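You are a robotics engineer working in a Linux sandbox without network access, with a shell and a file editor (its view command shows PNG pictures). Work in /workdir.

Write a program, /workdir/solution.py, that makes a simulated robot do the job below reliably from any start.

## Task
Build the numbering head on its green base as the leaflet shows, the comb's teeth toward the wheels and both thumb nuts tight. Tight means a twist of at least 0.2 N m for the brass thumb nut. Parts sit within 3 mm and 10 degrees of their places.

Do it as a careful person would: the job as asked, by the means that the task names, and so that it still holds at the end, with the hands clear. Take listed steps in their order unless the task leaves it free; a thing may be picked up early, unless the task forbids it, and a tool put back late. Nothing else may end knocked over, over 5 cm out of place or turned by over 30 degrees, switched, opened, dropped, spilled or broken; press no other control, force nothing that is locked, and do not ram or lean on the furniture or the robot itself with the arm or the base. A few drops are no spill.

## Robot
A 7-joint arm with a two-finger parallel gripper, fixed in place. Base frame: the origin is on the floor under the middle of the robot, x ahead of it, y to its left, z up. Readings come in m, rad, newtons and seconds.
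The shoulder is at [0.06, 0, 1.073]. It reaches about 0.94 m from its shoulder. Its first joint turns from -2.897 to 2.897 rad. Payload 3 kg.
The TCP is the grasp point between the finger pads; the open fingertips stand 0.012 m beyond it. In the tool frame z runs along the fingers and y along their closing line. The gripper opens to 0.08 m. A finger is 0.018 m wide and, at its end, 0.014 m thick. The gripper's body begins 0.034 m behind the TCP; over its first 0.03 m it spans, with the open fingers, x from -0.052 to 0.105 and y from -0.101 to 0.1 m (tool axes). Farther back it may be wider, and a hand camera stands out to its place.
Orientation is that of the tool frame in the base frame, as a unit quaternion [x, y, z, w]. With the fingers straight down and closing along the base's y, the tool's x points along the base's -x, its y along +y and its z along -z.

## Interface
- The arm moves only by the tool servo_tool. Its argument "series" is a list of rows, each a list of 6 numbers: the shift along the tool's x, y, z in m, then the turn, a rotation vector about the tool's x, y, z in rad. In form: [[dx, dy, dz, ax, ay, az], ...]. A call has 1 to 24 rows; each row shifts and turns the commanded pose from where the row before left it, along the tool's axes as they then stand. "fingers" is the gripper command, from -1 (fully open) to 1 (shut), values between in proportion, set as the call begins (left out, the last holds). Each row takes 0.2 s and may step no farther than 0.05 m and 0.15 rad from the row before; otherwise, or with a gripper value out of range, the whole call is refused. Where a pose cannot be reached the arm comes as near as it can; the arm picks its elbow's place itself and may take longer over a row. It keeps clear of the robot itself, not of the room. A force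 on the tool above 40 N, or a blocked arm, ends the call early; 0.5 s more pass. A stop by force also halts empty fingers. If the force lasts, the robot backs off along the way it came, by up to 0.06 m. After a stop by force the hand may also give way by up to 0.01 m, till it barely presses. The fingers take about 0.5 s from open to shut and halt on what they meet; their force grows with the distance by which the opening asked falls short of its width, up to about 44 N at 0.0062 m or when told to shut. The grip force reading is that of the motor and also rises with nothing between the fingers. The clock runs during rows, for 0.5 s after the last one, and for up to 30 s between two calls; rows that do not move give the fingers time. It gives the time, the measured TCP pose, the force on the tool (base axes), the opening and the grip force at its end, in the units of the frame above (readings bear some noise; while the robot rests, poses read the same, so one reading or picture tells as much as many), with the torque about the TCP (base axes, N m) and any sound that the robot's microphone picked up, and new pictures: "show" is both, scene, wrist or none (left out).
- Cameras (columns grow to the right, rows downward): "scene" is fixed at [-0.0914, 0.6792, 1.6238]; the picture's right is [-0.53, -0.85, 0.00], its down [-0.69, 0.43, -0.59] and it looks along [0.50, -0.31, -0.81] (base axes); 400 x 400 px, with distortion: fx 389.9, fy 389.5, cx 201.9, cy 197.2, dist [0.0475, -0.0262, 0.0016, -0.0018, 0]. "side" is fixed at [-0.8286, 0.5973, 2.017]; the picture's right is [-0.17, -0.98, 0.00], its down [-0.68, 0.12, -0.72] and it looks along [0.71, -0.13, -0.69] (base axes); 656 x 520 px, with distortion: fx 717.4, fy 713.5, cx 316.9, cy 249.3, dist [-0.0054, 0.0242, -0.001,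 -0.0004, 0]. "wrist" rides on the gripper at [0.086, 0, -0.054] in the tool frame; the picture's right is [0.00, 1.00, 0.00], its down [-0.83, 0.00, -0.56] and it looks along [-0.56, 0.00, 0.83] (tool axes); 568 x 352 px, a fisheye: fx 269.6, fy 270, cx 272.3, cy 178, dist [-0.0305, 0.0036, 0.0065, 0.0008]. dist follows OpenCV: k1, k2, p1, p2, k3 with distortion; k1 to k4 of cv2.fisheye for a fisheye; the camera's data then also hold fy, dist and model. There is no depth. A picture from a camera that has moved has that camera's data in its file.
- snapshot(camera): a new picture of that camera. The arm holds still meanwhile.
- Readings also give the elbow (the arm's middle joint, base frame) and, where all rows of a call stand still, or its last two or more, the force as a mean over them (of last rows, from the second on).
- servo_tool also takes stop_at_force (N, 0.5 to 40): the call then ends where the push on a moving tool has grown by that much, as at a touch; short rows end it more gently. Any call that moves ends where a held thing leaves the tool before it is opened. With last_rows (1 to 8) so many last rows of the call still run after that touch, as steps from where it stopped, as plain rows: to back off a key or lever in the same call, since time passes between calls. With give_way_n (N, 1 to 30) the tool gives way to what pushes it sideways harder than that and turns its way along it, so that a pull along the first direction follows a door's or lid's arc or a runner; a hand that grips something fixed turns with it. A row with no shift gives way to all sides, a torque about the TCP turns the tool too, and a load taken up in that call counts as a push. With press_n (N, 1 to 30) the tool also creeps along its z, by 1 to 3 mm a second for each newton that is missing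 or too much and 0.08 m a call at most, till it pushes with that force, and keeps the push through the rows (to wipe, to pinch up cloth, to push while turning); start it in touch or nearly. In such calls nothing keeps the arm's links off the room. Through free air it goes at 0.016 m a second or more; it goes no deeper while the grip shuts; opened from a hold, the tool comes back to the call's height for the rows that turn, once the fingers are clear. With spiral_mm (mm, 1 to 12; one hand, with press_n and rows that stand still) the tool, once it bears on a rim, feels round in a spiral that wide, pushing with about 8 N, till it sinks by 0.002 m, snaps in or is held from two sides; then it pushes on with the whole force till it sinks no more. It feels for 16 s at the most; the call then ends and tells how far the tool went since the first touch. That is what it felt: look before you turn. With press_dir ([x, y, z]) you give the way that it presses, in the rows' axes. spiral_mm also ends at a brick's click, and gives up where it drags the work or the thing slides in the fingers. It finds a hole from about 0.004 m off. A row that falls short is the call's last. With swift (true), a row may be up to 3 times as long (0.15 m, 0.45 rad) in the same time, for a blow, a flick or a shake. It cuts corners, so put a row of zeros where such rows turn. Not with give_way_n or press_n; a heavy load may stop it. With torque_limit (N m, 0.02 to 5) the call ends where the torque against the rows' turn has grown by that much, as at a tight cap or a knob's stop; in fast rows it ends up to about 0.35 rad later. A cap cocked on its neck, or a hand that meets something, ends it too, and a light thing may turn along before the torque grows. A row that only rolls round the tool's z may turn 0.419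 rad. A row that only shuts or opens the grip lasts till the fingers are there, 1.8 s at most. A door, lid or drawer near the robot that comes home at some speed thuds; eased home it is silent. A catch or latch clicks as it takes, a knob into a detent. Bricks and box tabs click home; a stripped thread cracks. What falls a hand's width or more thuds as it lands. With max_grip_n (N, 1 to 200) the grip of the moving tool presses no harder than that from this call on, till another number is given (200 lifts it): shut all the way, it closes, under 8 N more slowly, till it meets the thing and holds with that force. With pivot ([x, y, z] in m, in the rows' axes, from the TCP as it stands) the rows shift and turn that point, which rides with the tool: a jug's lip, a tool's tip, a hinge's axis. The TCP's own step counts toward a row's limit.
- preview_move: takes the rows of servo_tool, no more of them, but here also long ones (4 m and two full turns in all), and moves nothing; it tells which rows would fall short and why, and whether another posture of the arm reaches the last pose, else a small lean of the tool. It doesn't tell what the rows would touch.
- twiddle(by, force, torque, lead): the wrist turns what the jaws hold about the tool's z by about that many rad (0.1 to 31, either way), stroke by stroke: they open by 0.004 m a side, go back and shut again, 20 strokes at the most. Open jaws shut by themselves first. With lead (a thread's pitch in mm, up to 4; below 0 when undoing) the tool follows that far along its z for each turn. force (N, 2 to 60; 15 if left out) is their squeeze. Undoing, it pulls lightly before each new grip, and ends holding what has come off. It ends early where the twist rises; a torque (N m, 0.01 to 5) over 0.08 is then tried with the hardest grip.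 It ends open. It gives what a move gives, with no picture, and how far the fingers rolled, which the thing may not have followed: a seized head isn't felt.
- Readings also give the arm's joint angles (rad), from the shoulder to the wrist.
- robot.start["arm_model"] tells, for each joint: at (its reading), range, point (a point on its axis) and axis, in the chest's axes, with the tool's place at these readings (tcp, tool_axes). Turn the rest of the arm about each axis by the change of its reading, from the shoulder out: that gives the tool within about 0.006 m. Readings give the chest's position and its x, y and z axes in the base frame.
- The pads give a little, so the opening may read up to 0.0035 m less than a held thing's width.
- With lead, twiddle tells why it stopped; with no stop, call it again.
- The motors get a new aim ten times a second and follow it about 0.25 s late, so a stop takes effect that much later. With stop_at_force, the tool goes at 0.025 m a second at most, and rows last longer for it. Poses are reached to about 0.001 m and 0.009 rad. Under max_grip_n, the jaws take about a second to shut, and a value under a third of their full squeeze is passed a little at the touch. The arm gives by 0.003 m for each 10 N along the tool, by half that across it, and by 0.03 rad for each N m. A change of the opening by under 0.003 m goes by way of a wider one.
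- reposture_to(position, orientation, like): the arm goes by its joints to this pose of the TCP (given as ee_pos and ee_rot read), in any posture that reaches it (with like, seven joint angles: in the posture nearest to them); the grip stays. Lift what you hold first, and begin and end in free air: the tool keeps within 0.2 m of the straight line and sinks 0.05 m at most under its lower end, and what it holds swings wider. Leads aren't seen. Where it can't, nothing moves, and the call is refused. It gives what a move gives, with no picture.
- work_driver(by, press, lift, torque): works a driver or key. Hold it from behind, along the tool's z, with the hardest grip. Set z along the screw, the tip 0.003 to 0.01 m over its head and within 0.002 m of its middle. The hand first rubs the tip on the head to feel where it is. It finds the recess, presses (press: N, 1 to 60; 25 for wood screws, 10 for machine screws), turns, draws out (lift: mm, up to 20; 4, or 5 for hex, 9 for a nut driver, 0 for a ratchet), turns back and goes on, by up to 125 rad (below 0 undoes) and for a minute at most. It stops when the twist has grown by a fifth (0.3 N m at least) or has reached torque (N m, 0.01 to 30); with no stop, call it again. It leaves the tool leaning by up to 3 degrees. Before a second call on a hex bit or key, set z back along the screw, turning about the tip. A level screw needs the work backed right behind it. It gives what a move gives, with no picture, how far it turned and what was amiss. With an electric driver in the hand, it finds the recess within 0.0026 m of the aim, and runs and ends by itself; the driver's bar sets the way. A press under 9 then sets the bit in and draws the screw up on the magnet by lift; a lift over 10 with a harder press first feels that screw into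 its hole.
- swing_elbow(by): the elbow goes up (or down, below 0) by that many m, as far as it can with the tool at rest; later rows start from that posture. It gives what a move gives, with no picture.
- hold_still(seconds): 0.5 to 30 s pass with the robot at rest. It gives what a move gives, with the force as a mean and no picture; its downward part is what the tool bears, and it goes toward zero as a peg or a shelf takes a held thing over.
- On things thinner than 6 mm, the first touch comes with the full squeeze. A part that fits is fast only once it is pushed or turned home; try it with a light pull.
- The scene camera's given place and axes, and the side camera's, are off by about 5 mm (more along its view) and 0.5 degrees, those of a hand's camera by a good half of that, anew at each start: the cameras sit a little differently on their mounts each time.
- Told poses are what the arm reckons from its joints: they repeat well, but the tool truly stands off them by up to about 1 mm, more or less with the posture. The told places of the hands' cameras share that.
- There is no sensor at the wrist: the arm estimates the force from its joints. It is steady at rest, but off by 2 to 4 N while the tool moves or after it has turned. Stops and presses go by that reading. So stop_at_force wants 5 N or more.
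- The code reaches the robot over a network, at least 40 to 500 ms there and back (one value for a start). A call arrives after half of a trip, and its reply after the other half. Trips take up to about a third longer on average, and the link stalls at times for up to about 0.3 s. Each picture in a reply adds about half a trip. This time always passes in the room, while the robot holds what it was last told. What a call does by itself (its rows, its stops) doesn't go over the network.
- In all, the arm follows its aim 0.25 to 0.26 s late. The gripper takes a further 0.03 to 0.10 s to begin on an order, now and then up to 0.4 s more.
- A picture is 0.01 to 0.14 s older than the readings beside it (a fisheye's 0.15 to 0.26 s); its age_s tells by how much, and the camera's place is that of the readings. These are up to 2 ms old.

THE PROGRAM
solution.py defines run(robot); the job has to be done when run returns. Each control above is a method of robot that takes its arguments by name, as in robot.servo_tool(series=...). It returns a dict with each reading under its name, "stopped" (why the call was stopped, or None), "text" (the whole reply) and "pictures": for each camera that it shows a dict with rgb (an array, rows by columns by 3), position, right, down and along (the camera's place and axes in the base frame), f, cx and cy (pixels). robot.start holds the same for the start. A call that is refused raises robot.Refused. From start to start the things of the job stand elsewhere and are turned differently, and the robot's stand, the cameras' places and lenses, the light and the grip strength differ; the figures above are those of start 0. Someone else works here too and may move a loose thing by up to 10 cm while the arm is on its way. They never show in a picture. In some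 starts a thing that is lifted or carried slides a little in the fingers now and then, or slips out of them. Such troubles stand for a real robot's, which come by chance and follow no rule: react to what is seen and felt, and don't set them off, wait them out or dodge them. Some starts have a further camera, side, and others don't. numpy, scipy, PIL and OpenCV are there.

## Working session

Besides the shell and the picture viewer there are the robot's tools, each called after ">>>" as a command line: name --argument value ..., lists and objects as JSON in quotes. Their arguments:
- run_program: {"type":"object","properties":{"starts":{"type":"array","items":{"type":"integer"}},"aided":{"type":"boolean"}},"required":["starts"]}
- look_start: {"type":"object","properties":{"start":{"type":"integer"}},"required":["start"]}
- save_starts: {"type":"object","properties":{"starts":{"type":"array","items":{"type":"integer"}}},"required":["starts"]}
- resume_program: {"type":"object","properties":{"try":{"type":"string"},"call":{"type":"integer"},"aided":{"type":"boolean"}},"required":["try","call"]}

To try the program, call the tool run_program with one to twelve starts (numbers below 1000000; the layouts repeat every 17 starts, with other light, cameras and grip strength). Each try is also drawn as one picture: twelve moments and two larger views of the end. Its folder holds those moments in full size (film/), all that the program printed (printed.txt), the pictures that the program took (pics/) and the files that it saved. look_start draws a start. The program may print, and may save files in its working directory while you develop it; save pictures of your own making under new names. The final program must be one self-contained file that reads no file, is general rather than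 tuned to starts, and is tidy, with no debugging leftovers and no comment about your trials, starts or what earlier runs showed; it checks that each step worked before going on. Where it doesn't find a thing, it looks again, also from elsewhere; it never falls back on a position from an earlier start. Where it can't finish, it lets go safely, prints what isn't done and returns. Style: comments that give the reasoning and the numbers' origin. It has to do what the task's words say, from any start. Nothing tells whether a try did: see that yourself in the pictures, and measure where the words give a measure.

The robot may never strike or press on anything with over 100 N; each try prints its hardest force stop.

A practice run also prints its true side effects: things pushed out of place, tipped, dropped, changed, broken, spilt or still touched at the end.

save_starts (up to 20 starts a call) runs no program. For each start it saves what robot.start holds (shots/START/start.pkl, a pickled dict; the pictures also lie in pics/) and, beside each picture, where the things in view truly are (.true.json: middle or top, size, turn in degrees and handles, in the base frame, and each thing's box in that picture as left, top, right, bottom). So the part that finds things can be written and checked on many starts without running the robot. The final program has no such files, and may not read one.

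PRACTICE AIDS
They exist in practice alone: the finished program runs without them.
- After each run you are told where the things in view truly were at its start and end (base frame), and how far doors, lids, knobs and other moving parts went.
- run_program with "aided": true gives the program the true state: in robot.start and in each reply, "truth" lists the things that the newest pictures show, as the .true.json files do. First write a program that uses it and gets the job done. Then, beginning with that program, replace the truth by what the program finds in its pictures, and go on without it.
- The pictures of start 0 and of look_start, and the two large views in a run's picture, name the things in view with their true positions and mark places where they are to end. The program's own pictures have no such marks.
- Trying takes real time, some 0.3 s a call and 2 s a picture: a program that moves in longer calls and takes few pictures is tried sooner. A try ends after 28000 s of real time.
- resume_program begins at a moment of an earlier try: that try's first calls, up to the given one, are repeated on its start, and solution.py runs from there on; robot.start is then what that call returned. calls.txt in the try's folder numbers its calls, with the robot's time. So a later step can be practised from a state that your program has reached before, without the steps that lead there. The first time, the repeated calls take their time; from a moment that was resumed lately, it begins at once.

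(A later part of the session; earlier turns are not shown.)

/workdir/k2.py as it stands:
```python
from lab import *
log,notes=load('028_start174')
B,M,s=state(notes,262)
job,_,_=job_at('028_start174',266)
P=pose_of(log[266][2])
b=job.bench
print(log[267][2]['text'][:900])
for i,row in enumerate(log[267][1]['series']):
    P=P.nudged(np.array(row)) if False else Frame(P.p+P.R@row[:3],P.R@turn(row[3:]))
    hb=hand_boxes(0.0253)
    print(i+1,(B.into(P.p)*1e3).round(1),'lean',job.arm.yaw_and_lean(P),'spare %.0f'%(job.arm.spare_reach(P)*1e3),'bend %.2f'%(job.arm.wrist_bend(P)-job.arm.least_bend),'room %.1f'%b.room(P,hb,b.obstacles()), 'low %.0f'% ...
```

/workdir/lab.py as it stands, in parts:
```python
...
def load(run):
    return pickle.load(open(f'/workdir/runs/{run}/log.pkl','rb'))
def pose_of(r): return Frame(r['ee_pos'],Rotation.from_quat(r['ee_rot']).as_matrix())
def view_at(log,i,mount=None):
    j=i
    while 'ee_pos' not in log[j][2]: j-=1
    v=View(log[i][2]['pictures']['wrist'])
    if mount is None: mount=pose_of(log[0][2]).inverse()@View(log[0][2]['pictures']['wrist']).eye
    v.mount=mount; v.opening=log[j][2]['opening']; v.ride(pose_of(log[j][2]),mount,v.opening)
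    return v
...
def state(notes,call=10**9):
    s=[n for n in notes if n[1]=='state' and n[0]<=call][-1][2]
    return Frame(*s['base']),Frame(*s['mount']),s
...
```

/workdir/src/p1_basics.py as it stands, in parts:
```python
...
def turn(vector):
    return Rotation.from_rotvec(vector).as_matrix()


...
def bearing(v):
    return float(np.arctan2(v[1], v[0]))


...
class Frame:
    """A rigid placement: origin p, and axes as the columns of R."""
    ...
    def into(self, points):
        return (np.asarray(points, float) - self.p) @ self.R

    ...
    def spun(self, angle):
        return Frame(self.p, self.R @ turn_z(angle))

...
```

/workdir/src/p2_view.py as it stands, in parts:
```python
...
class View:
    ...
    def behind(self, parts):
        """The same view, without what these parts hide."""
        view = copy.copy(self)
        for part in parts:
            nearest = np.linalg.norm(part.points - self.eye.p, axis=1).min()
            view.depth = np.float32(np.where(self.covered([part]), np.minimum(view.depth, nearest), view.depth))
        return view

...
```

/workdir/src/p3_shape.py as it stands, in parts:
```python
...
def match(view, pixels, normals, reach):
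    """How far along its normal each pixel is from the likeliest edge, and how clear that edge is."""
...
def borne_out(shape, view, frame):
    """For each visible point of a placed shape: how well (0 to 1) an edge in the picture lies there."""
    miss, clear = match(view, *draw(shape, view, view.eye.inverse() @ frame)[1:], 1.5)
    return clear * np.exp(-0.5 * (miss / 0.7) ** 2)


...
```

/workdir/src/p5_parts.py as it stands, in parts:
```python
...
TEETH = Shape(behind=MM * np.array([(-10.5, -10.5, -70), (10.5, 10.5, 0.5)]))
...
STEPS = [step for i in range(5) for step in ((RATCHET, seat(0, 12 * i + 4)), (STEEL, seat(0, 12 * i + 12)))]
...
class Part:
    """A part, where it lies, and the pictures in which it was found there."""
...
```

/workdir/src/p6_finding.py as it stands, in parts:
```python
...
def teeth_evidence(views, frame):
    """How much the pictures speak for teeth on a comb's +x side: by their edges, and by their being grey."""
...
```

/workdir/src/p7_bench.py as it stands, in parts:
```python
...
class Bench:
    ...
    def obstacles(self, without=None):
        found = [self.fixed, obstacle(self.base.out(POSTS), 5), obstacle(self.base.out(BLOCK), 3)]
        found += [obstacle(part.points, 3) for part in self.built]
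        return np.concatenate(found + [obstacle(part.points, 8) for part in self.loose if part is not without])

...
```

```bash
cd /workdir; grep -n "def hand_boxes" -A22 src/*.py | cut -d- -f3- ; cat >> k2.py <<'E'
P=pose_of(log[266][2]); poses=[]
for row in log[267][1]['series']:
    P=Frame(P.p+P.R@row[:3],P.R@turn(row[3:])); poses.append(P)
ob=b.obstacles()
print(B.R.T@poses[7].R)
for i in range(5,11):
  for s in np.linspace(0,1,6)[:-1]:
    P=Frame(poses[i].p*(1-s)+s*poses[i+1].p,poses[i].R)
    q=P.into(ob[:,:3]); gaps=np.maximum(np.maximum(hb[:,:1]-q,q-hb[:,1:]),0); d=np.linalg.norm(gaps,axis=2)
    k,n=np.unravel_index(d.argmin(),d.shape)
    print('%.1f'%(i+1+s),(B.into(P.p)*1e3).round(0),'box',k,'d %.1f'%(d.min()*1e3),'pt',(B.into(ob[n,:3])*1e3).round(0),'in tool',(q[n]*1e3).round(0))
E
python3 k2.py | tail -34
```

```text
src/p2_view.py:3:def hand_boxes(opening, tip=12):
    """The hand as boxes (low corner, high corner) in the tool frame: fingers, body, camera.

    The spans are the maker's; touching a table at a slant shows that the outer corners are set back."""
    h = opening / 2 / MM
    fingers = [[(-9.5, h, -6), (9.5, h + 14, tip)], [(-11, h + 2, -34), (11, h + 26, -5)]]
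    fingers += [[(lo[0], -hi[1], lo[2]), (hi[0], -lo[1], hi[2])] for lo, hi in fingers]
    body = [[(-43, -91, -200), (30, 91, -34)], [(-52, -101, -350), (30, 101, -42)]]
    camera = [[(30, -35, -200), (78, 35, -34)], [(30, -35, -350), (106, 35, -48)]]
    return MM * np.array(fingers + body + camera)


def distance_to_box(box, origin, rays):
    """How far each ray runs before it enters the box; infinite where it misses."""
    planes = np.array([(corner - origin) / (rays + 1e-9) for corner in box])
    near, far = planes.min(0).max(-1), planes.max(0).min(-1)
    return np.where((near < far) & (far > 0), near, np.inf)


class View:
    """A picture, its lens, and the camera's frame (axes: right, down, along)."""

    def __init__(self, picture):
17 [ 82.  186.9  11.3] lean (np.float64(-0.5721159264416644), array([ 0.47, -0.12,  0.  ])) spare 360 bend 0.08 room 8.7 low -4
[[-0.25  0.96  0.14]
 [ 0.85  0.29 -0.43]
 [-0.45  0.01 -0.89]]
6.0 [-146.  -44.   84.] box 4 d 17.0 pt [-55.   5.  90.] in tool [ 24.  99. -19.]
6.2 [-139.  -37.   84.] box 4 d 16.3 pt [-51.  10.  90.] in tool [ 24.  96. -19.]
6.4 [-133.  -31.   84.] box 4 d 17.4 pt [-48.  12.  90.] in tool [ 20.  92. -17.]
6.6 [-126.  -24.   84.] box 4 d 19.6 pt [-45.  13.  90.] in tool [ 15.  87. -14.]
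6.8 [-120.  -18.   84.] box 4 d 22.0 pt [-45.  13.  90.] in tool [ 11.  80. -12.]
7.0 [-113.  -11.   84.] box 1 d 19.7 pt [-56.  -2.  90.] in tool [-7. 58. -3.]
7.2 [-107.   -4.   84.] box 1 d 12.4 pt [-56.  -2.  90.] in tool [-11.  50.  -1.]
7.4 [-100.    2.   84.] box 1 d 6.9 pt [-56.   2.  90.] in tool [-13.  43.  -0.]
7.6 [-94.   9.  84.] box 1 d 4.9 pt [-53.   8.  90.] in tool [-12.  39.  -0.]
7.8 [-87.  15.  84.] box 0 d 1.1 pt [-58.  10.  76.] in tool [-7. 27. 13.]
8.0 [-81.  22.  84.] box 0 d 1.0 pt [-57.  16.  76.] in tool [-8. 21. 13.]
8.2 [-78.  25.  80.] box 0 d 0.7 pt [-58.  16.  75.] in tool [-10.  16.  12.]
8.4 [-74.  29.  77.] box 0 d 3.0 pt [-58.  16.  72.] in tool [-12.  12.  12.]
8.6 [-71.  32.  73.] box 0 d 6.9 pt [-54.  16.  70.] in tool [-16.  12.  12.]
8.8 [-68.  35.  70.] box 0 d 11.4 pt [-52.  16.  70.] in tool [-21.  10.  10.]
9.0 [-65.  38.  66.] box 0 d 16.3 pt [-49.  16.  70.] in tool [-25.   8.   8.]
9.2 [-61.  42.  63.] box 2 d 19.0 pt [-58.  16.  72.] in tool [-27.  -5.   4.]
9.4 [-58.  45.  59.] box 2 d 21.1 pt [-57.  16.  70.] in tool [-30.  -8.   3.]
9.6 [-55.  48.  55.] box 4 d 20.6 pt [-48.  12.  90.] in tool [-48.  -5. -14.]
9.8 [-52.  52.  52.] box 4 d 19.8 pt [-48.  12.  90.] in tool [-52.  -9. -16.]
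10.0 [-48.  55.  48.] box 4 d 19.6 pt [-48.  12.  90.] in tool [-55. -14. -19.]
10.2 [-42.  62.  47.] box 4 d 22.9 pt [-48.  12.  90.] in tool [-59. -22. -18.]
10.4 [-35.  68.  46.] box 4 d 26.5 pt [-48.  12.  90.] in tool [-64. -30. -17.]
10.6 [-29.  75.  45.] box 4 d 29.6 pt [-57.  16.  76.] in tool [-55. -46.  -7.]
10.8 [-22.  81.  44.] box 4 d 32.2 pt [-57.  16.  76.] in tool [-59. -54.  -6.]
11.0 [-16.  88.  42.] box 4 d 32.5 pt [-57.  16.  76.] in tool [-61. -65.  -7.]
11.2 [-9. 95. 43.] box 4 d 35.7 pt [-57.  16.  76.] in tool [-64. -73.  -5.]
11.4 [ -3. 101.  43.] box 4 d 39.0 pt [-57.  16.  76.] in tool [-67. -82.  -4.]
11.6 [  4. 108.  43.] box 4 d 42.3 pt [-57.  16.  76.] in tool [-71. -91.  -2.]
11.8 [ 10. 114.  43.] box 4 d 46.4 pt [-57.  16.  76.] in tool [-74. -99.  -0.]
```

```bash
cd /workdir; grep -n "STEP 13" -A22 runs/028_start171/dev.txt | cut -c1-200; grep -n "NEW.*comb" runs/028_start171/dev.txt;  grep -n "STEP 13" -A14 runs/017_start119/dev.txt | cut -c1-200; grep -h stock runs/028_start171/dev.txt | cut -c1-600
```

```text
113:STEP 13 comb call 166
114- hover comb sup 0.72 [0.22 0.98 0.26] err [-6.6 -8.7 -0.5] tilt 0 dyaw -180
115-  teeth margin 0.01
116- hover comb sup 0.54 [-0.6  -1.44  0.12] err [-8.9 -1.9 -0.4] tilt 0 dyaw 91
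117-  teeth margin 0.46
118- hover comb sup 0.53 [ 0.08 -0.05  0.23] err [-0.5 -0.2 -0.1] tilt 0 dyaw 1
119-  teeth margin 0.45
120- pick comb yaw 2.31 pitch 0.00 roll 0.00 spare 74 open 0.0398 pinch [0. 0. 4.] call 173
121- hand sup 0.71 [-0.67  0.42 -0.48] [ 0.11  1.   -0.07] err [-1.7  0.1 -0.8] tilt 0 dyaw -0 op 0.02
122-  base sup 0.80 [-0.09  0.36 -0.17] 0.0
123- thread True depth 82.8 drop 0 F [0.2, -1.5, 1.5] yaw 0.38
124-  base sup 0.83 [ 0.38 -0.03  0.17] -0.0
125- seat sup 0.43 [-0.26  0.07  1.21] True err [-1.1  0.2  0.3] tilt 0 dyaw 0 t 356.0
126-STEP 14 top plate call 183
127- hover top plate sup 0.78 [-0.01 -0.35  0.43] err [ 1.   0.4 -0.6] tilt 0 dyaw -180
128- pick top plate yaw -2.27 pitch 0.00 roll 0.00 spare 142 open 0.052 pinch [0. 0. 6.] call 186
129- hand sup 0.70 [ 0.31  0.46 -0.27] [-0.02  0.34 -0.13] err [-0.5  0.5  0.1] tilt 0 dyaw 180 op 0.032
130-  base sup 0.83 [-0.1  -0.01  0.09] 0.1
131- thread True depth 9.3 drop 4 F [-0.5, -0.8, -1.8] yaw 0.44
132-  base sup 0.84 [-0.32 -0.18  0.07] 0.0
133- seat sup 0.67 [-0.45  0.53  0.8 ] True err [-0.7  0.3 -0.1] tilt 0 dyaw 0 t 384.1
134-STEP 15 thumb nut call 197
135- hover thumb nut sup 0.51 [-0.31  1.17  0.47] err [ 0.1  1.1 -0.6] tilt 0
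stock [('tchet', 430, 262, 762), ('tchet', 393, 315, 762), ('tchet', 356, 367, 762), ('tchet', 446, 351, 762), ('tchet', 409, 404, 762), ('wheel', 105, 684, 764), ('wheel', 172, 701, 764), ('wheel', 87, 752, 764), ('wheel', 70, 819, 764), ('wheel', 138, 837, 764), ('wheel', 155, 769, 764), ('leeve', 231, 510, 775), ('comb', 420, 618, 774), ('plate', 529, 438, 758), ('b nut', 486, 596, 746), ('b nut', 631, 477, 746)]
```

```bash
cd /workdir; cat src/p3_shape.py; sed -n 22,120p src/p2_view.py
```

```text
def polygon(radius, sides=32, x=0.0, y=0.0, start=0.0):
    angles = start + np.arange(sides) * 2 * np.pi / sides
    return np.c_[x + radius * np.cos(angles), y + radius * np.sin(angles)]


def rectangle(half_x, half_y, x=0.0):
    return np.array([(1, 1), (-1, 1), (-1, -1), (1, -1)]) * (half_x, half_y) + (x, 0)


class Shape:
    """Points along a thing's edges, each with its direction and the two faces that meet there.

    Measures are given in mm, from the middle of the top face."""

    def __init__(self, behind=None):
        self.rows = np.zeros((0, 13))
        self.behind = behind    # a box that may hide some of the points

    @property
    def points(self):
        return self.rows[:, :3]

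    def line(self, a, b, face, other, smooth=False):
        n = max(1, round(np.linalg.norm(b - a) / 2.5))
        points = a + np.outer((np.arange(n) + 0.5) / n, b - a)
        rest = np.tile(np.r_[unit(b - a), face, other, smooth], (n, 1))
        self.rows = np.r_[self.rows, np.c_[points * MM, rest]]

    def rim(self, corners, z=0.0, face=UP):
        for a, b in zip(corners, np.roll(corners, -1, 0)):
            self.line(at_height(a, z), at_height(b, z), face, face)
        return self

    def prism(self, corners, top, bottom, ends=True):
        """Sides with many corners count as round: only their outline shows."""
        corners = np.c_[corners, np.zeros(len(corners))]
        for before, a, b in zip(np.roll(corners, 1, 0), corners, np.roll(corners, -1, 0)):
            side = np.cross(unit(b - a), UP)
            self.line(a + UP * top, a + UP * bottom, np.cross(unit(a - before), UP), side, len(corners) > 4)
            if ends:
                self.line(a + UP * top, b + UP * top, UP, side)
                self.line(a + UP * bottom, b + UP * bottom, -UP, side)
        return self

    def facing(self, eye):
        """The points and directions of the edges that are turned toward an eye at this place."""
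        points, tangents, face, other = (self.rows[:, i:i + 3] for i in (0, 3, 6, 9))
        a, b = (((eye - points) * normal).sum(1) > 0 for normal in (face, other))
        shown = np.where(self.rows[:, 12] > 0, a ^ b, a | b)
        if self.behind is not None:
            shown &= distance_to_box(self.behind, eye, points - eye) > 1
        return points[shown], tangents[shown]


def draw(shape, view, frame):
    """For a shape placed in the camera's frame: its visible points, their pixels and normals."""
    points, tangents = shape.facing(frame.inverse().p)
    pixels, seen = view.locate(frame.out(points))
    way = unit(view.project(frame.out(points + 1e-4 * tangents)) - pixels)
    return points[seen], pixels[seen], way[seen, ::-1] * (1, -1)


def match(view, pixels, normals, reach):
    """How far along its normal each pixel is from the likeliest edge, and how clear that edge is."""
    steps = np.arange(-reach - 0.5, reach + 0.6, 0.5)
    slope, clear = view.edge(pixels[:, None] + normals[:, None] * steps[:, None], normals[:, None], cv2.INTER_CUBIC)
    before, middle, after = slope[:, :-2], slope[:, 1:-1], slope[:, 2:]
    clear = np.where((middle >= before) & (middle > after), clear[:, 1:-1], 0)
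    best = np.arange(len(pixels)), np.argmax(clear * np.exp(-0.5 * (steps[1:-1] / reach) ** 2), 1)
    bend = np.minimum(before - 2 * middle + after, -1e-9)[best]
    return steps[1:-1][best[1]] + np.clip(0.25 * (before - after)[best] / bend, -0.5, 0.5), np.maximum(clear[best], 0)


def slide(view, pixels, normals, reach):
    """The shift, within reach, that lays a whole outline best on the picture's edges."""
    steps = np.arange(-reach, reach + 1)
    shifts = np.dstack(np.meshgrid(steps, steps)).reshape(-1, 2)
    clear = view.edge(pixels + shifts[:, None], normals)[1].sum(1)
    return shifts[np.argmax(clear * (1 - 0.1 * (shifts ** 2).sum(1) / reach ** 2))]


def solve(shape, views, seen_as, sigma, reaches):
    """Fits the numbers x, of spread sigma, so that seen_as(x, i) lays the shape on the edges of view i."""
    sigma = np.asarray(sigma, float)
    x, free = np.zeros(len(sigma)), np.flatnonzero(sigma)
    for reach in reaches:
        slopes, misses, weights = [], [], []
        for i, view in enumerate(views):
            points, pixels, normals = draw(shape, view, seen_as(x, i))
            shift = slide(view, pixels, normals, reach) if reach > 3 else np.zeros(2)
            miss, weight = match(view, pixels + shift, normals, min(reach, 3))
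            moved = [view.project(seen_as(x + 0.01 * d, i).out(points)) for d in np.diag(sigma)[free]]
            slopes.append(((np.array(moved) - pixels) * normals).sum(2).T / 0.01)
            misses.append(miss + normals @ shift)
            weights.append(weight ** 2)
        J, miss, weight = map(np.concatenate, (slopes, misses, weights))
        step = np.zeros(len(free))
        for scale in np.geomspace(reach, 0.25 * min(reach, 4), 8):
            # Neighbouring points err alike, so each counts as good to 1 pixel only.
            w = weight / (1 + ((miss - J @ step) / scale) ** 2)
            step = np.linalg.solve(J.T @ (J * w[:, None]) + np.eye(len(free)), J.T @ (w * miss) - x[free] / sigma[free])
        x[free] += step * sigma[free]
    return x


def borne_out(shape, view, frame):
    """For each visible point of a placed shape: how well (0 to 1) an edge in the picture lies there."""
    miss, clear = match(view, *draw(shape, view, view.eye.inverse() @ frame)[1:], 1.5)
    return clear * np.exp(-0.5 * (miss / 0.7) ** 2)


def support(shape, views, frames):
    """The share of a shape's visible edges that the pictures bear out, with one placement for each."""
    found = np.concatenate([borne_out(shape, view, frame) for view, frame in zip(views, frames)])
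    return float(found.sum() / max(len(found), 30))


def fit(shape, views, frame, sigma, reaches=(4, 3, 2, 1.5, 1.5)):
    """Fits a shape's pose from a guess with this spread, and gives its support and the pose."""
    def placed(x, i):
        return frame.nudged(x).moved(x[6 + 3 * i:9 + 3 * i])

    slack = [ARM_ERROR * (len(views) > 1)] * 3 * len(views)
    x = solve(shape, views, lambda x, i: views[i].eye.inverse() @ placed(x, i), list(sigma) + slack, reaches)
    return support(shape, views, [placed(x, i) for i in range(len(views))]), frame.nudged(x)
class View:
    """A picture, its lens, and the camera's frame (axes: right, down, along)."""

    def __init__(self, picture):
        self.rgb = np.asarray(picture["rgb"], np.float32)
        axes = np.array([picture[k] for k in ("right", "down", "along")], float).T
        self.eye = Frame(picture["position"], Rotation.from_matrix(axes).as_matrix())
        self.focal = np.array([picture["f"], picture.get("fy", picture["f"])])
        self.centre = np.array([picture["cx"], picture["cy"]])
        self.dist = np.r_[picture.get("dist", []), np.zeros(5)][:5]
        self.fisheye = picture.get("model") == "fisheye"
        # How far each pixel sees before something known is in the way.
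        self.depth = np.zeros(self.rgb.shape[:2], np.float32)
        self.depth[2:-2, 2:-2] = 10
        # Blur mixes light, not pixel values, so edges are placed truly only with gamma undone.
        light = cv2.GaussianBlur((self.rgb / 255) ** 2.2, (0, 0), 0.6)
        self.slopes = [cv2.Scharr(light, -1, dx, 1 - dx) / 32 for dx in (1, 0)]
        self.faint = FAINT * 2.2 / 255 * (cv2.GaussianBlur(light.mean(2), (0, 0), 1.5) + 0.003) ** (1.2 / 2.2)

    def project(self, q):
        """The pixels of points given in the camera's frame."""
        k = self.dist
        if self.fisheye:
            r = np.maximum(np.hypot(q[..., 0], q[..., 1]), 1e-9)
            a = np.minimum(np.arctan2(r, q[..., 2]), 1.5)
            bent = a * np.polyval([k[3], k[2], k[1], k[0], 1], a * a)
            return q[..., :2] * (bent / r)[..., None] * self.focal + self.centre
        x, y = (np.clip(q[..., i] / np.maximum(q[..., 2], 1e-6), -1.2, 1.2) for i in (0, 1))
        r2 = x * x + y * y
        s = np.polyval([k[4], k[1], k[0], 1], r2)
        xy = np.stack([x * s + 2 * k[2] * x * y + k[3] * (r2 + 2 * x * x),
                       y * s + 2 * k[3] * x * y + k[2] * (r2 + 2 * y * y)], -1)
        return xy * self.focal + self.centre

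    def rays(self, pixels):
        """The directions, in its own frame, in which the fisheye sees these pixels."""
        xy = (np.asarray(pixels, float) - self.centre) / self.focal
        k, bent = self.dist, np.linalg.norm(xy, axis=-1, keepdims=True)
        a = bent
        for _ in range(6):
            a = bent / np.polyval([k[3], k[2], k[1], k[0], 1], a * a)
        return np.concatenate([unit(xy) * np.sin(a), np.cos(a)], -1)

    def ride(self, tool, mount, opening):
        """Puts the camera on the hand, and notes what the hand and the lens's dark rim hide."""
        self.tool, self.eye = tool, tool @ mount
        height, width = self.depth.shape
        rays = self.rays(np.dstack(np.meshgrid(np.arange(0.5, width, 2), np.arange(0.5, height, 2))))
        depth = np.where(rays[..., 2] > 0.49, 10.0, 0.0)
        for box in hand_boxes(opening)[:-2]:
            depth = np.minimum(depth, distance_to_box(box + [[-MM], [MM]], mount.p, rays @ mount.R.T))
        depth = cv2.resize(depth.astype(np.float32), (width, height), interpolation=cv2.INTER_NEAREST)
        self.depth = np.minimum(self.depth, cv2.erode(depth, np.ones((3, 3))))
        return self

    def covered(self, parts):
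        """The pixels that these parts take up, and 3 more all round."""
        mask = np.zeros(self.depth.shape, np.uint8)
        for part in parts:
            cv2.fillConvexPoly(mask, cv2.convexHull(np.int32(np.round(self.project(self.eye.into(part.points))))), 1)
        return cv2.dilate(mask, np.ones((7, 7)))

    def behind(self, parts):
        """The same view, without what these parts hide."""
        view = copy.copy(self)
        for part in parts:
            nearest = np.linalg.norm(part.points - self.eye.p, axis=1).min()
            view.depth = np.float32(np.where(self.covered([part]), np.minimum(view.depth, nearest), view.depth))
        return view

    @staticmethod
    def read(image, pixels, how=cv2.INTER_LINEAR):
        uv = np.asarray(pixels, np.float32)
        flat = np.resize(uv.reshape(-1, 2), (uv.size // 2048 + 1, 1024, 2))
        values = cv2.remap(image, flat, None, how).reshape(-1, *image.shape[2:])
        return values[:uv.size // 2].reshape(uv.shape[:-1] + image.shape[2:])

    def locate(self, q):
        """The pixels of points in the camera's frame, and whether the camera can see them."""
        pixels = self.project(q)
        return pixels, np.linalg.norm(q, axis=-1) < self.read(self.depth, pixels, cv2.INTER_NEAREST)

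    def colours(self, points):
        pixels, seen = self.locate(self.eye.into(points))
        return self.read(self.rgb, pixels), seen

    def edge(self, pixels, normals, how=cv2.INTER_LINEAR):
        """The slope across these normals, and how clearly (-1 to 1) an edge runs that way."""
        gx, gy = (self.read(s, pixels, how) for s in self.slopes)
        across = ((gx * normals[..., :1] + gy * normals[..., 1:]) ** 2).sum(-1)
        whole = (gx * gx + gy * gy).sum(-1)
        return np.sqrt(across), (2 * across - whole) / (whole + self.read(self.faint, pixels) ** 2 + 1e-12)
```

```bash
cd /workdir; cat > k3.py <<'E'
from lab import *
import os
for d in sorted(glob.glob('runs/0[12]*/log.pkl')):
    run=d.split('/')[1]
    try: log,notes=load(run)
    except Exception as e: continue
    for n in notes:
        if n[1] in('seat','hover') and n[2]=='comb':
            try: B,M,s=state(notes,n[0])
            except Exception: continue
            v=view_at(log,n[0],Frame(*n[4])); F=Frame(*n[3])
            built=[Part(k,B@p) for k,p in STEPS[:12]]
            v=v.behind(built)
            ev=[teeth_evidence([v],F.spun(q*np.pi/2)) for q in range(4)]
            cnt=[len(borne_out(TEETH,v,F.spun(q*np.pi/2))) for q in range(4)]
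            e=F.into(v.eye.p)
            print(run,n[0],n[1],np.array(ev),cnt,'eye bearing %.0f'%np.degrees(bearing(e)),'tilt %.0f'%np.degrees(np.arccos(F.R[2,2])))
E
python3 k3.py
```

```text
011_start3 184 hover [0.   0.06 0.03 0.03] [0, 45, 50, 45] eye bearing -180 tilt nan
011_start3 195 seat [0.   0.21 0.02 0.21] [0, 45, 50, 45] eye bearing -180 tilt 0
015_start102 167 hover [0.52 0.   0.05 0.02] [37, 2, 44, 50] eye bearing -91 tilt 0
015_start102 178 seat [0.42 0.13 0.37 0.18] [37, 4, 46, 50] eye bearing -93 tilt 0
015_start103 185 hover [0.62 0.05 0.   0.05] [50, 45, 0, 45] eye bearing -2 tilt 0
015_start103 195 seat [0.2  0.2  0.   0.14] [2, 24, 0, 24] eye bearing -1 tilt 0
015_start106 167 hover [0.69 0.09 0.   0.09] [50, 45, 0, 45] eye bearing -0 tilt 0
015_start106 177 seat [0.07 0.18 0.   0.11] [1, 24, 0, 23] eye bearing 1 tilt 0
017_start107 41 hover [0.2  0.22 0.   0.42] [50, 35, 0, 50] eye bearing -8 tilt 0
017_start107 43 hover [0.2  0.31 0.   0.44] [50, 45, 0, 45] eye bearing -1 tilt 0
017_start111 41 hover [0.67 0.1  0.   0.1 ] [50, 45, 0, 45] eye bearing -0 tilt 0
017_start115 41 hover [0.8  0.07 0.   0.14] [50, 45, 0, 45] eye bearing -1 tilt 0
017_start116 41 hover [0.64 0.   0.1  0.09] [45, 0, 45, 50] eye bearing -92 tilt 0
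017_start118 41 hover [0.   0.1  0.04 0.04] [0, 50, 50, 45] eye bearing 176 tilt 0
017_start119 47 hover [0.03 0.6  0.01 0.13] [50, 37, 2, 38] eye bearing -1 tilt 0
017_start119 49 hover [0.63 0.01 0.09 0.07] [38, 2, 37, 50] eye bearing -89 tilt 0
017_start123 41 hover [0.68 0.03 0.   0.05] [50, 45, 0, 45] eye bearing -1 tilt 0
017_start129 41 hover [0.53 0.09 0.11 0.  ] [45, 50, 45, 0] eye bearing 90 tilt 0
018_start136 199 hover [0.62 0.03 0.07 0.05] [46, 2, 37, 50] eye bearing -87 tilt 0
018_start142 234 hover [0.   0.17 0.05 0.13] [0, 45, 50, 45] eye bearing 179 tilt 0
018_start142 244 seat [0.   0.16 0.13 0.17] [0, 50, 50, 45] eye bearing 176 tilt nan
018_start142 244 seat [0.   0.28 0.28 0.26] [0, 45, 50, 50] eye bearing -175 tilt 0
018_start142 246 seat [0.09 0.   0.32 0.07] [44, 0, 45, 50] eye bearing -84 tilt 0
018_start142 246 seat [0.11 0.   0.13 0.23] [45, 0, 45, 50] eye bearing -91 tilt 0
018_start142 248 seat [0.04 0.09 0.05 0.14] [14, 2, 2, 50] eye bearing -41 tilt 0
018_start142 248 seat [0.31 0.02 0.   0.24] [27, 2, 0, 50] eye bearing -40 tilt 0
018_start142 262 hover [0.22 0.18 0.   0.21] [50, 50, 0, 50] eye bearing -1 tilt 66
018_start142 274 seat [0.   0.09 0.   0.27] [0, 7, 0, 7] eye bearing -1 tilt 0
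026_start170 167 hover [0.52 0.   0.05 0.03] [42, 2, 43, 50] eye bearing -90 tilt 0
026_start170 178 seat [0.34 0.07 0.28 0.14] [37, 2, 46, 50] eye bearing -94 tilt 0
026_start180 164 hover [0.58 0.07 0.14 0.  ] [45, 50, 46, 0] eye bearing 92 tilt nan
026_start180 171 seat [0.15 0.1  0.26 0.  ] [31, 50, 50, 0] eye bearing 92 tilt 0
026_start180 171 seat [0.22 0.12 0.35 0.  ] [35, 50, 50, 0] eye bearing 92 tilt 0
026_start180 174 seat [0.24 0.   0.33 0.13] [35, 0, 50, 50] eye bearing -95 tilt 0
026_start180 174 seat [0.21 0.   0.33 0.14] [35, 0, 50, 50] eye bearing -95 tilt 0
026_start180 176 seat [0.   0.08 0.02 0.15] [10, 2, 2, 50] eye bearing -40 tilt 0
026_start180 176 seat [0.4 0.  0.  0.3] [40, 0, 0, 50] eye bearing -42 tilt 0
026_start180 190 hover [0.58 0.03 0.15 0.  ] [45, 50, 50, 0] eye bearing 93 tilt 90
026_start180 222 seat [0.62 0.04 0.31 0.  ] [45, 34, 49, 0] eye bearing 93 tilt 0
026_start185 172 hover [0.67 0.14 0.   0.29] [50, 45, 0, 45] eye bearing -1 tilt 0
026_start185 182 seat [0.   0.25 0.   0.3 ] [0, 23, 0, 27] eye bearing -2 tilt 0
026_start186 168 hover [0.69 0.05 0.   0.03] [50, 50, 0, 45] eye bearing 3 tilt 0
026_start186 179 seat [0.04 0.16 0.   0.12] [2, 27, 0, 24] eye bearing 2 tilt 0
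028_start171 168 hover [0.06 0.06 0.   0.09] [50, 45, 0, 45] eye bearing -1 tilt 0
028_start171 171 hover [0.06 0.   0.08 0.57] [45, 0, 50, 50] eye bearing -92 tilt 0
028_start171 173 hover [0.48 0.08 0.   0.09] [50, 45, 0, 45] eye bearing -1 tilt 0
028_start171 183 seat [0.   0.13 0.   0.08] [0, 23, 0, 23] eye bearing -0 tilt 0
028_start172 192 hover [0.64 0.05 0.   0.11] [50, 50, 0, 45] eye bearing 3 tilt 0
028_start172 202 seat [0.11 0.12 0.   0.12] [2, 24, 0, 24] eye bearing 1 tilt 0
028_start173 166 hover [0.65 0.05 0.   0.08] [50, 45, 0, 50] eye bearing -4 tilt 0
028_start173 177 seat [0.   0.13 0.   0.15] [0, 23, 0, 27] eye bearing -3 tilt 0
028_start174 166 hover [0.74 0.05 0.   0.06] [50, 45, 0, 45] eye bearing -2 tilt 0
028_start174 176 seat [0.16 0.14 0.   0.14] [2, 24, 0, 24] eye bearing -1 tilt 0
028_start175 166 hover [0.67 0.07 0.   0.04] [50, 45, 0, 45] eye bearing 1 tilt 0
028_start175 176 seat [0.17 0.22 0.   0.24] [2, 34, 0, 29] eye bearing 3 tilt nan
028_start176 167 hover [0.   0.29 0.1  0.2 ] [0, 45, 50, 45] eye bearing -180 tilt 0
028_start176 177 seat [0.   0.37 0.06 0.32] [0, 45, 50, 45] eye bearing -179 tilt 0
028_start177 240 hover [0.46 0.   0.07 0.12] [35, 0, 50, 50] eye bearing -103 tilt 0
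028_start177 242 hover [0.49 0.   0.07 0.08] [45, 0, 45, 50] eye bearing -91 tilt 0
028_start177 252 seat [0.61 0.   0.34 0.1 ] [45, 0, 45, 50] eye bearing -91 tilt 0
028_start177 254 hover [0.15 0.15 0.   0.06] [2, 23, 0, 23] eye bearing 1 tilt 0
028_start177 256 hover [0.11 0.   0.06 0.11] [23, 0, 23, 2] eye bearing -90 tilt 0
028_start177 266 seat [0.2  0.   0.34 0.81] [39, 0, 45, 50] eye bearing -90 tilt 0
028_start178 208 hover [0.55 0.11 0.   0.06] [50, 45, 0, 45] eye bearing 2 tilt 0
028_start178 218 seat [0.15 0.1  0.   0.11] [2, 24, 0, 24] eye bearing 0 tilt 0/workdir/k3.py:17: RuntimeWarning: invalid value encountered in arccos
  print(run,n[0],n[1],np.array(ev),cnt,'eye bearing %.0f'%np.degrees(bearing(e)),'tilt %.0f'%np.degrees(np.arccos(F.R[2,2])))
```

```bash
cd /workdir; cat > k4.py <<'E'
import re,glob,collections,numpy as np
D=collections.defaultdict(list)
for f in sorted(glob.glob('runs/0[12][5-9]*/dev.txt')):
    kind=None
    for l in open(f):
        m=re.match(r'STEP \d+ (.*) call',l)
        if m: kind=m.group(1)
        m=re.match(r' seat sup ([\d.]+) \[(.*?)\] (\w+) err \[(.*?)\]',l)
        if m and m.group(3)=='True':
            d=np.array(m.group(2).split(),float); e=np.array(m.group(4).split(),float)
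            if np.abs(e).max()<5 and abs(d[2]-e[2])<2: D[kind].append((d[2],float(m.group(1))))
for k,v in D.items():
    v=np.array(v); print(k,len(v),'z',np.percentile(v[:,0],[0,5,50,95,100]).round(2),'sup',np.percentile(v[:,1],[0,5,50]).round(2))
E
python3 k4.py; grep -h "TROUBLE" runs/028*/dev.txt | cut -c1-150; grep -h END runs/028*/dev.txt
```

```text
black ratchet 88 z [-0.43 -0.21  0.46  1.02  1.42] sup [0.38 0.44 0.51]
steel wheel 84 z [-0.41 -0.32  0.18  0.6   0.86] sup [0.49 0.6  0.69]
brass wheel 15 z [-0.42 -0.35  0.06  0.16  0.18] sup [0.63 0.64 0.68]
sleeve 17 z [0.17 0.57 1.57 2.   2.48] sup [0.44 0.46 0.7 ]
comb 16 z [-0.15  0.04  1.21  1.8   2.64] sup [0.4  0.42 0.52]
top plate 16 z [0.72 0.74 1.06 1.38 1.46] sup [0.65 0.66 0.7 ]
thumb nut 60 z [-0.42 -0.01  1.19  2.16  2.43] sup [0.29 0.38 0.48]
None 1 z [0.23 0.23 0.23 0.23 0.23] sup [0.71 0.71 0.71]
TROUBLE steel wheel it is no longer where it was call 63 None
TROUBLE thumb nut it is no longer where it was call 271 None
TROUBLE steel wheel it slipped out of the fingers call 117 None
TROUBLE black ratchet it slipped out of the fingers call 155 None
TROUBLE black ratchet it slipped out of the fingers call 120 None
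END t 834.9 cpu 28
END t 819.3 cpu 32
END t 910.9 cpu 26
END t 848.5 cpu 28
END t 794.1 cpu 25
END t 801.7 cpu 25
END t 864.3 cpu 37
END t 804.6 cpu 29
```

```bash
cd /workdir; cp -r src bak/src_0720; grep -n "views" src/p6b_strays.py src/p5_parts.py | head -20; grep -n "teeth_side\|\.views\|Part(.*views" src/*.py dev/*.py
```

```text
src/p6b_strays.py:16:def new_spots(kind, views, novelties, bench):
src/p6b_strays.py:22:    for view, new in zip(views, novelties):
src/p6b_strays.py:45:def find_fallen(kind, views, point, bench):
src/p6b_strays.py:53:    screens = [Frame(point, turn(swing(UP, unit(view.eye.p - point)))) for view in views]
src/p6b_strays.py:55:    fields = [edge_field([view], top_grid(screen, half, half, cell)) for view, screen in zip(views, screens)]
src/p6b_strays.py:63:            for view, screen, field, at in zip(views, screens, fields, cells):
src/p6b_strays.py:72:    score, frame = best_fit(kind, views, guesses, 3 * MM, 3 * MM, 0.12, (3, 3, 2, 1.5, 1.5))
src/p5_parts.py:106:    def __init__(self, kind, frame, views=()):
src/p5_parts.py:107:        self.kind, self.frame, self.views = kind, frame, list(views)
src/p5_parts.py:107:        self.kind, self.frame, self.views = kind, frame, list(views)
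src/p6_finding.py:100:def teeth_side(views, frame):
src/p8_eyes.py:64:            found.append((score, Part(kind, teeth_side(views, frame)[0] if kind is COMB else frame, views)))
src/p9_job.py:136:        part = Part(kind, teeth_side(views, frame)[0] if kind is COMB else frame, views)
src/p9_job.py:278:        part.frame, part.views = frame, part.views + [view]
src/p9_job.py:280:            part.frame, margin = teeth_side(part.views, frame)
dev/resume.py:19:    b.loose = [Part(kinds[n], Frame(*f), job.first_views) for n, f in s['loose']]
dev/t10.py:19:    known = [Part(kinds[k], Frame(p, R), job.first_views) for k, p, R in n[4]]
```

```bash
cd /workdir; sed -n 1,58p src/p1_basics.py; cat src/p6b_strays.py; cat build.py dev/t11.py dev/resume.py
```

```text
import contextlib
import copy
import itertools

import cv2
import numpy as np
from scipy.ndimage import maximum_filter1d
from scipy.spatial import ConvexHull
from scipy.spatial.transform import Rotation

MM = 0.001
UP = np.array([0.0, 0.0, 1.0])
STILL = [0.0] * 6
FAINT = 4.0  # grey levels per pixel: a slope of this size counts as half an edge
ARM_ERROR = 0.5 * MM    # the spread of the tool's true place about the told one, from posture to posture
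RELEASE = 12 * MM   # how much wider than a part the fingers open to let it go
HAND_SPAN = 0.2     # how far from its fingers a leaning hand needs room
# Where to aim, one after the other, when a part misses its post: the tips' chamfers catch 1.5 mm.
NUDGES = 1.4 * MM * np.array([(0, 0, 0), (1, 0, 0), (-1, 0, 0), (0, 1, 0), (0, -1, 0), (1, 1, 0), (-1, -1, 0), (1, -1, 0), (-1, 1, 0)])


class Trouble(Exception):
    """Something did not work, and is worth another attempt."""


class Lost(Exception):
    """The job can't go on."""


def first(pair):
    return pair[0]


def unit(v):
    v = np.asarray(v, float)
    return v / np.maximum(np.linalg.norm(v, axis=-1, keepdims=True), 1e-12)


def turn(vector):
    return Rotation.from_rotvec(vector).as_matrix()


def turn_z(angle):
    c, s = np.cos(angle), np.sin(angle)
    return np.array([[c, -s, 0], [s, c, 0], [0, 0, 1.0]])


def rotvec(R):
    return Rotation.from_matrix(R).as_rotvec()


def wrap(angle):
    return (angle + np.pi) % (2 * np.pi) - np.pi


def bearing(v):
    return float(np.arctan2(v[1], v[0]))



def novelty(kind, old, new, gone):
    """Where (0 to 1) a picture shows the kind's colour and differs from an older one from the same pose.

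    The parts that have gone since are painted out of the older one first, with their shadows."""
    before = cv2.inpaint(np.uint8(old.rgb), cv2.dilate(old.covered(gone), np.ones((9, 9))), 3, cv2.INPAINT_TELEA)
    before, after = (cv2.blur(np.float32(rgb), (3, 3)) for rgb in (before, new.rgb))
    change = np.log((after + 20) / (before + 20))
    # The exposure differs from picture to picture. Grain and soft shadows make up to 0.08 of a change.
    change = abs(change - np.median(change[new.depth > 1], 0)).max(2)
    shown = np.float32(np.clip(change / 0.1 - 0.8, 0, 1) * (kind.colour(*tint(after)) & ~is_wood(*tint(after))))
    return cv2.morphologyEx(shown, cv2.MORPH_OPEN, np.ones((3, 3)))


def new_spots(kind, views, novelties, bench):
    """The places within reach, up to 50 mm over the table, that are new in all pictures that see them.

    The likeliest comes first. Where known parts show, a picture tells nothing."""
    cell, shown, count = 4 * MM, 1, 0
    grid = np.array([top_grid(bench.base.raised(height * MM - BASE_HEIGHT), 0.6, 0.4, cell) for height in range(3, 50, 6)])
    for view, new in zip(views, novelties):
        pixels, seen = view.locate(view.eye.into(grid))
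        seen &= view.read(view.covered(bench.built + bench.loose), pixels, cv2.INTER_NEAREST) == 0
        shown, count = shown * np.where(seen, 0.1 + 0.9 * view.read(new, pixels), 1), count + seen
    shown = np.float32((shown ** (1 / np.maximum(count, 1)) - 0.1) * np.minimum(count / 2, 1))
    spread = 0.6 * max(kind.radius, kind.height / 2) / cell
    scores = np.array([cv2.GaussianBlur(layer, (0, 0), spread) for layer in shown])
    best = scores.max(0)
    peaks = np.argwhere((best > 0.05) & (best == cv2.dilate(best, np.ones((11, 11)))))
    spots = [grid[scores[:, i, j].argmax(), i, j] for i, j in sorted(peaks, key=lambda at: -best[tuple(at)])]
    LOG('  spots', np.sort(best[tuple(peaks.T)])[::-1][:6])  #DEV
    return [spot for spot in spots if 0.25 < flat_distance(spot, bench.arm.shoulder) < 0.9]


def attitudes(kind):
    """The ways in which a fallen part may be turned, so close that its ends differ by about 4 mm."""
    step = max(4 * MM / max(kind.radius, kind.height / 2), 0.16 * (not kind.tall))
    for tilt in np.linspace(0, np.pi / 2, int(np.pi / 2 / step) + 2):
        for way in np.linspace(0, 2 * np.pi, int(2 * np.pi * np.sin(tilt) / step) + 1, endpoint=False):
            for spin, over in itertools.product(kind.spins(), (0, np.pi) if kind in (RATCHET, NUT) else (0,)):
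                yield turn(tilt * heading(way)) @ turn([over, 0, 0]) @ turn_z(spin)


def find_fallen(kind, views, point, bench):
    """The support and placement of a part, not yet known, that lies in any way with its middle near a point."""
    cell, reach = 2 * MM, 10
    size = int(np.hypot(kind.radius, kind.height / 2) / cell) + 4
    shifts = cell * np.array([shift for shift in itertools.product(range(-reach, reach + 1), repeat=3) if np.linalg.norm(shift) < reach])
    for part in bench.built + bench.loose:
        shifts = shifts[np.linalg.norm(point + shifts - part.middle, axis=1) > 4 * MM]
    # Each picture is mapped on a screen through that point, where a shifted part's outline only shifts.
    screens = [Frame(point, turn(swing(UP, unit(view.eye.p - point)))) for view in views]
    half = (size + reach + 0.01) * cell
    fields = [edge_field([view], top_grid(screen, half, half, cell)) for view, screen in zip(views, screens)]
    cells = [tuple(np.round(screen.into(point + shifts) / cell + reach).astype(int).T[1::-1]) for screen in screens]
    guesses = []
    for R in attitudes(kind):
        frame = Frame(point + R[:, 2] * kind.height / 2, R)
        above_table = frame.out(kind.body)[:, 2].min() + shifts[:, 2] > bench.table - 4 * MM
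        if above_table.any():
            scores, count = 0, 0
            for view, screen, field, at in zip(views, screens, fields, cells):
                points, tangents = kind.shape.facing(frame.into(view.eye.p))
                q = screen.into(frame.out(points))
                q = q / (1 - q[:, 2:] / np.linalg.norm(view.eye.p - point))
                scores = scores + cv2.matchTemplate(field, stencil(q / cell, tangents @ R.T @ screen.R, size), cv2.TM_CCORR)[at]
                count += len(points)
            scores = above_table * scores / count
            guesses.append((scores.max(), frame.moved(shifts[scores.argmax()])))
    guesses = [frame for _, frame in sorted(guesses, key=first, reverse=True)[:16]]
    score, frame = best_fit(kind, views, guesses, 3 * MM, 3 * MM, 0.12, (3, 3, 2, 1.5, 1.5))
    if any(np.linalg.norm(Part(kind, frame).middle - part.middle) < 3 * MM for part in bench.built + bench.loose):
        score = 0
    # A round part's frame is turned so that a level grip is among those tried.
    return score, frame if kind.repeats else frame.spun(bearing(frame.R[2]))
"""python3 build.py [dev|quick|final] [extra files]: joins src/p*.py into solution.py."""
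import sys,glob
mode=sys.argv[1]
text=''.join(open(f).read() for f in sorted(glob.glob('/workdir/src/p*.py')))
if mode=='final':
    text=''.join(l for l in text.splitlines(True) if '#DEV' not in l)
else:
    text+=''.join(open(f).read() for f in sys.argv[2:])
    rec=open('/workdir/dev/rec.py').read()
    text+=rec.replace('QUICK = False','QUICK = True') if mode=='quick' else rec
compile(text,'solution.py','exec')
open('/workdir/solution.py','w').write(text); print(len(text.splitlines()),'lines')


# Test: goes on with the whole job from the start of a step of an earlier try.
import glob as _glob
def run(robot):
    hits = []
    for f in sorted(_glob.glob('/workdir/runs/*/log.pkl')):
        name = f.split('/')[-2]
        if name[:3] not in RESUMED: continue
        log, notes = _pickle.load(open(f, 'rb'))
        hits += [(abs(c[2]['t'] - robot.start['t']) / 3 + 1e3 * np.linalg.norm(np.subtract(c[2]['ee_pos'], robot.start['ee_pos'])), name, i) for i, c in enumerate(log) if 'ee_pos' in c[2]]
    _, name, call = min(hits); print('resumed', min(hits))
    job = restore(robot, name, call + 1)
    REC.base = job.bench.base.p
    try:
        job.build()
    except (Trouble, Lost) as e: print('FAILED', e)
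    job.withdraw()
RESUMED = ('026',)


def restore(robot, run, call):
    """A Job as it stood at the start of the step that holds this call of an earlier try."""
    log, notes = _pickle.load(open(f'/workdir/runs/{run}/log.pkl', 'rb'))
    s = [n for n in notes if n[1] == 'state' and n[0] <= call][-1][2]
    live, robot.start = robot.start, log[0][2]
    job = Job(robot)
    robot.log[0] = log[0]
    arm = job.arm
    arm.mount = Frame(*s['mount'])
    arm.take_over(live if 'ee_pos' in live else [r for _, _, r in log[:call + 1] if 'ee_pos' in r][-1])
    b = job.bench = Bench.__new__(Bench)
    b.arm, b.base, b.fixed, b.failed = arm, Frame(*s['base']), s['fixed'], []
    b.table, b.tips = b.base.p[2] - BASE_HEIGHT, b.base.p[2] + POST_TIP
    kinds = {k.name: k for k, _ in STEPS}
    idx = [i for i, c in enumerate(log) if c[0] == 'snapshot'][1:4]
    job.first_views = [View(log[i][2]['pictures']['wrist']).ride(Frame(log[i-1][2]['ee_pos'], Rotation.from_quat(log[i-1][2]['ee_rot']).as_matrix()), arm.mount, 0.08) for i in idx]
    b.loose = [Part(kinds[n], Frame(*f), job.first_views) for n, f in s['loose']]
    job.first_parts = [Part(kinds[n], Frame(*f)) for n, f in s['first']]
    job.overviews = 1
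    job.steps = STEPS[16 - s['steps']:]
    b.built = [Part(k, b.base @ p) for k, p in STEPS[:16 - s['steps']]]
    return job
```

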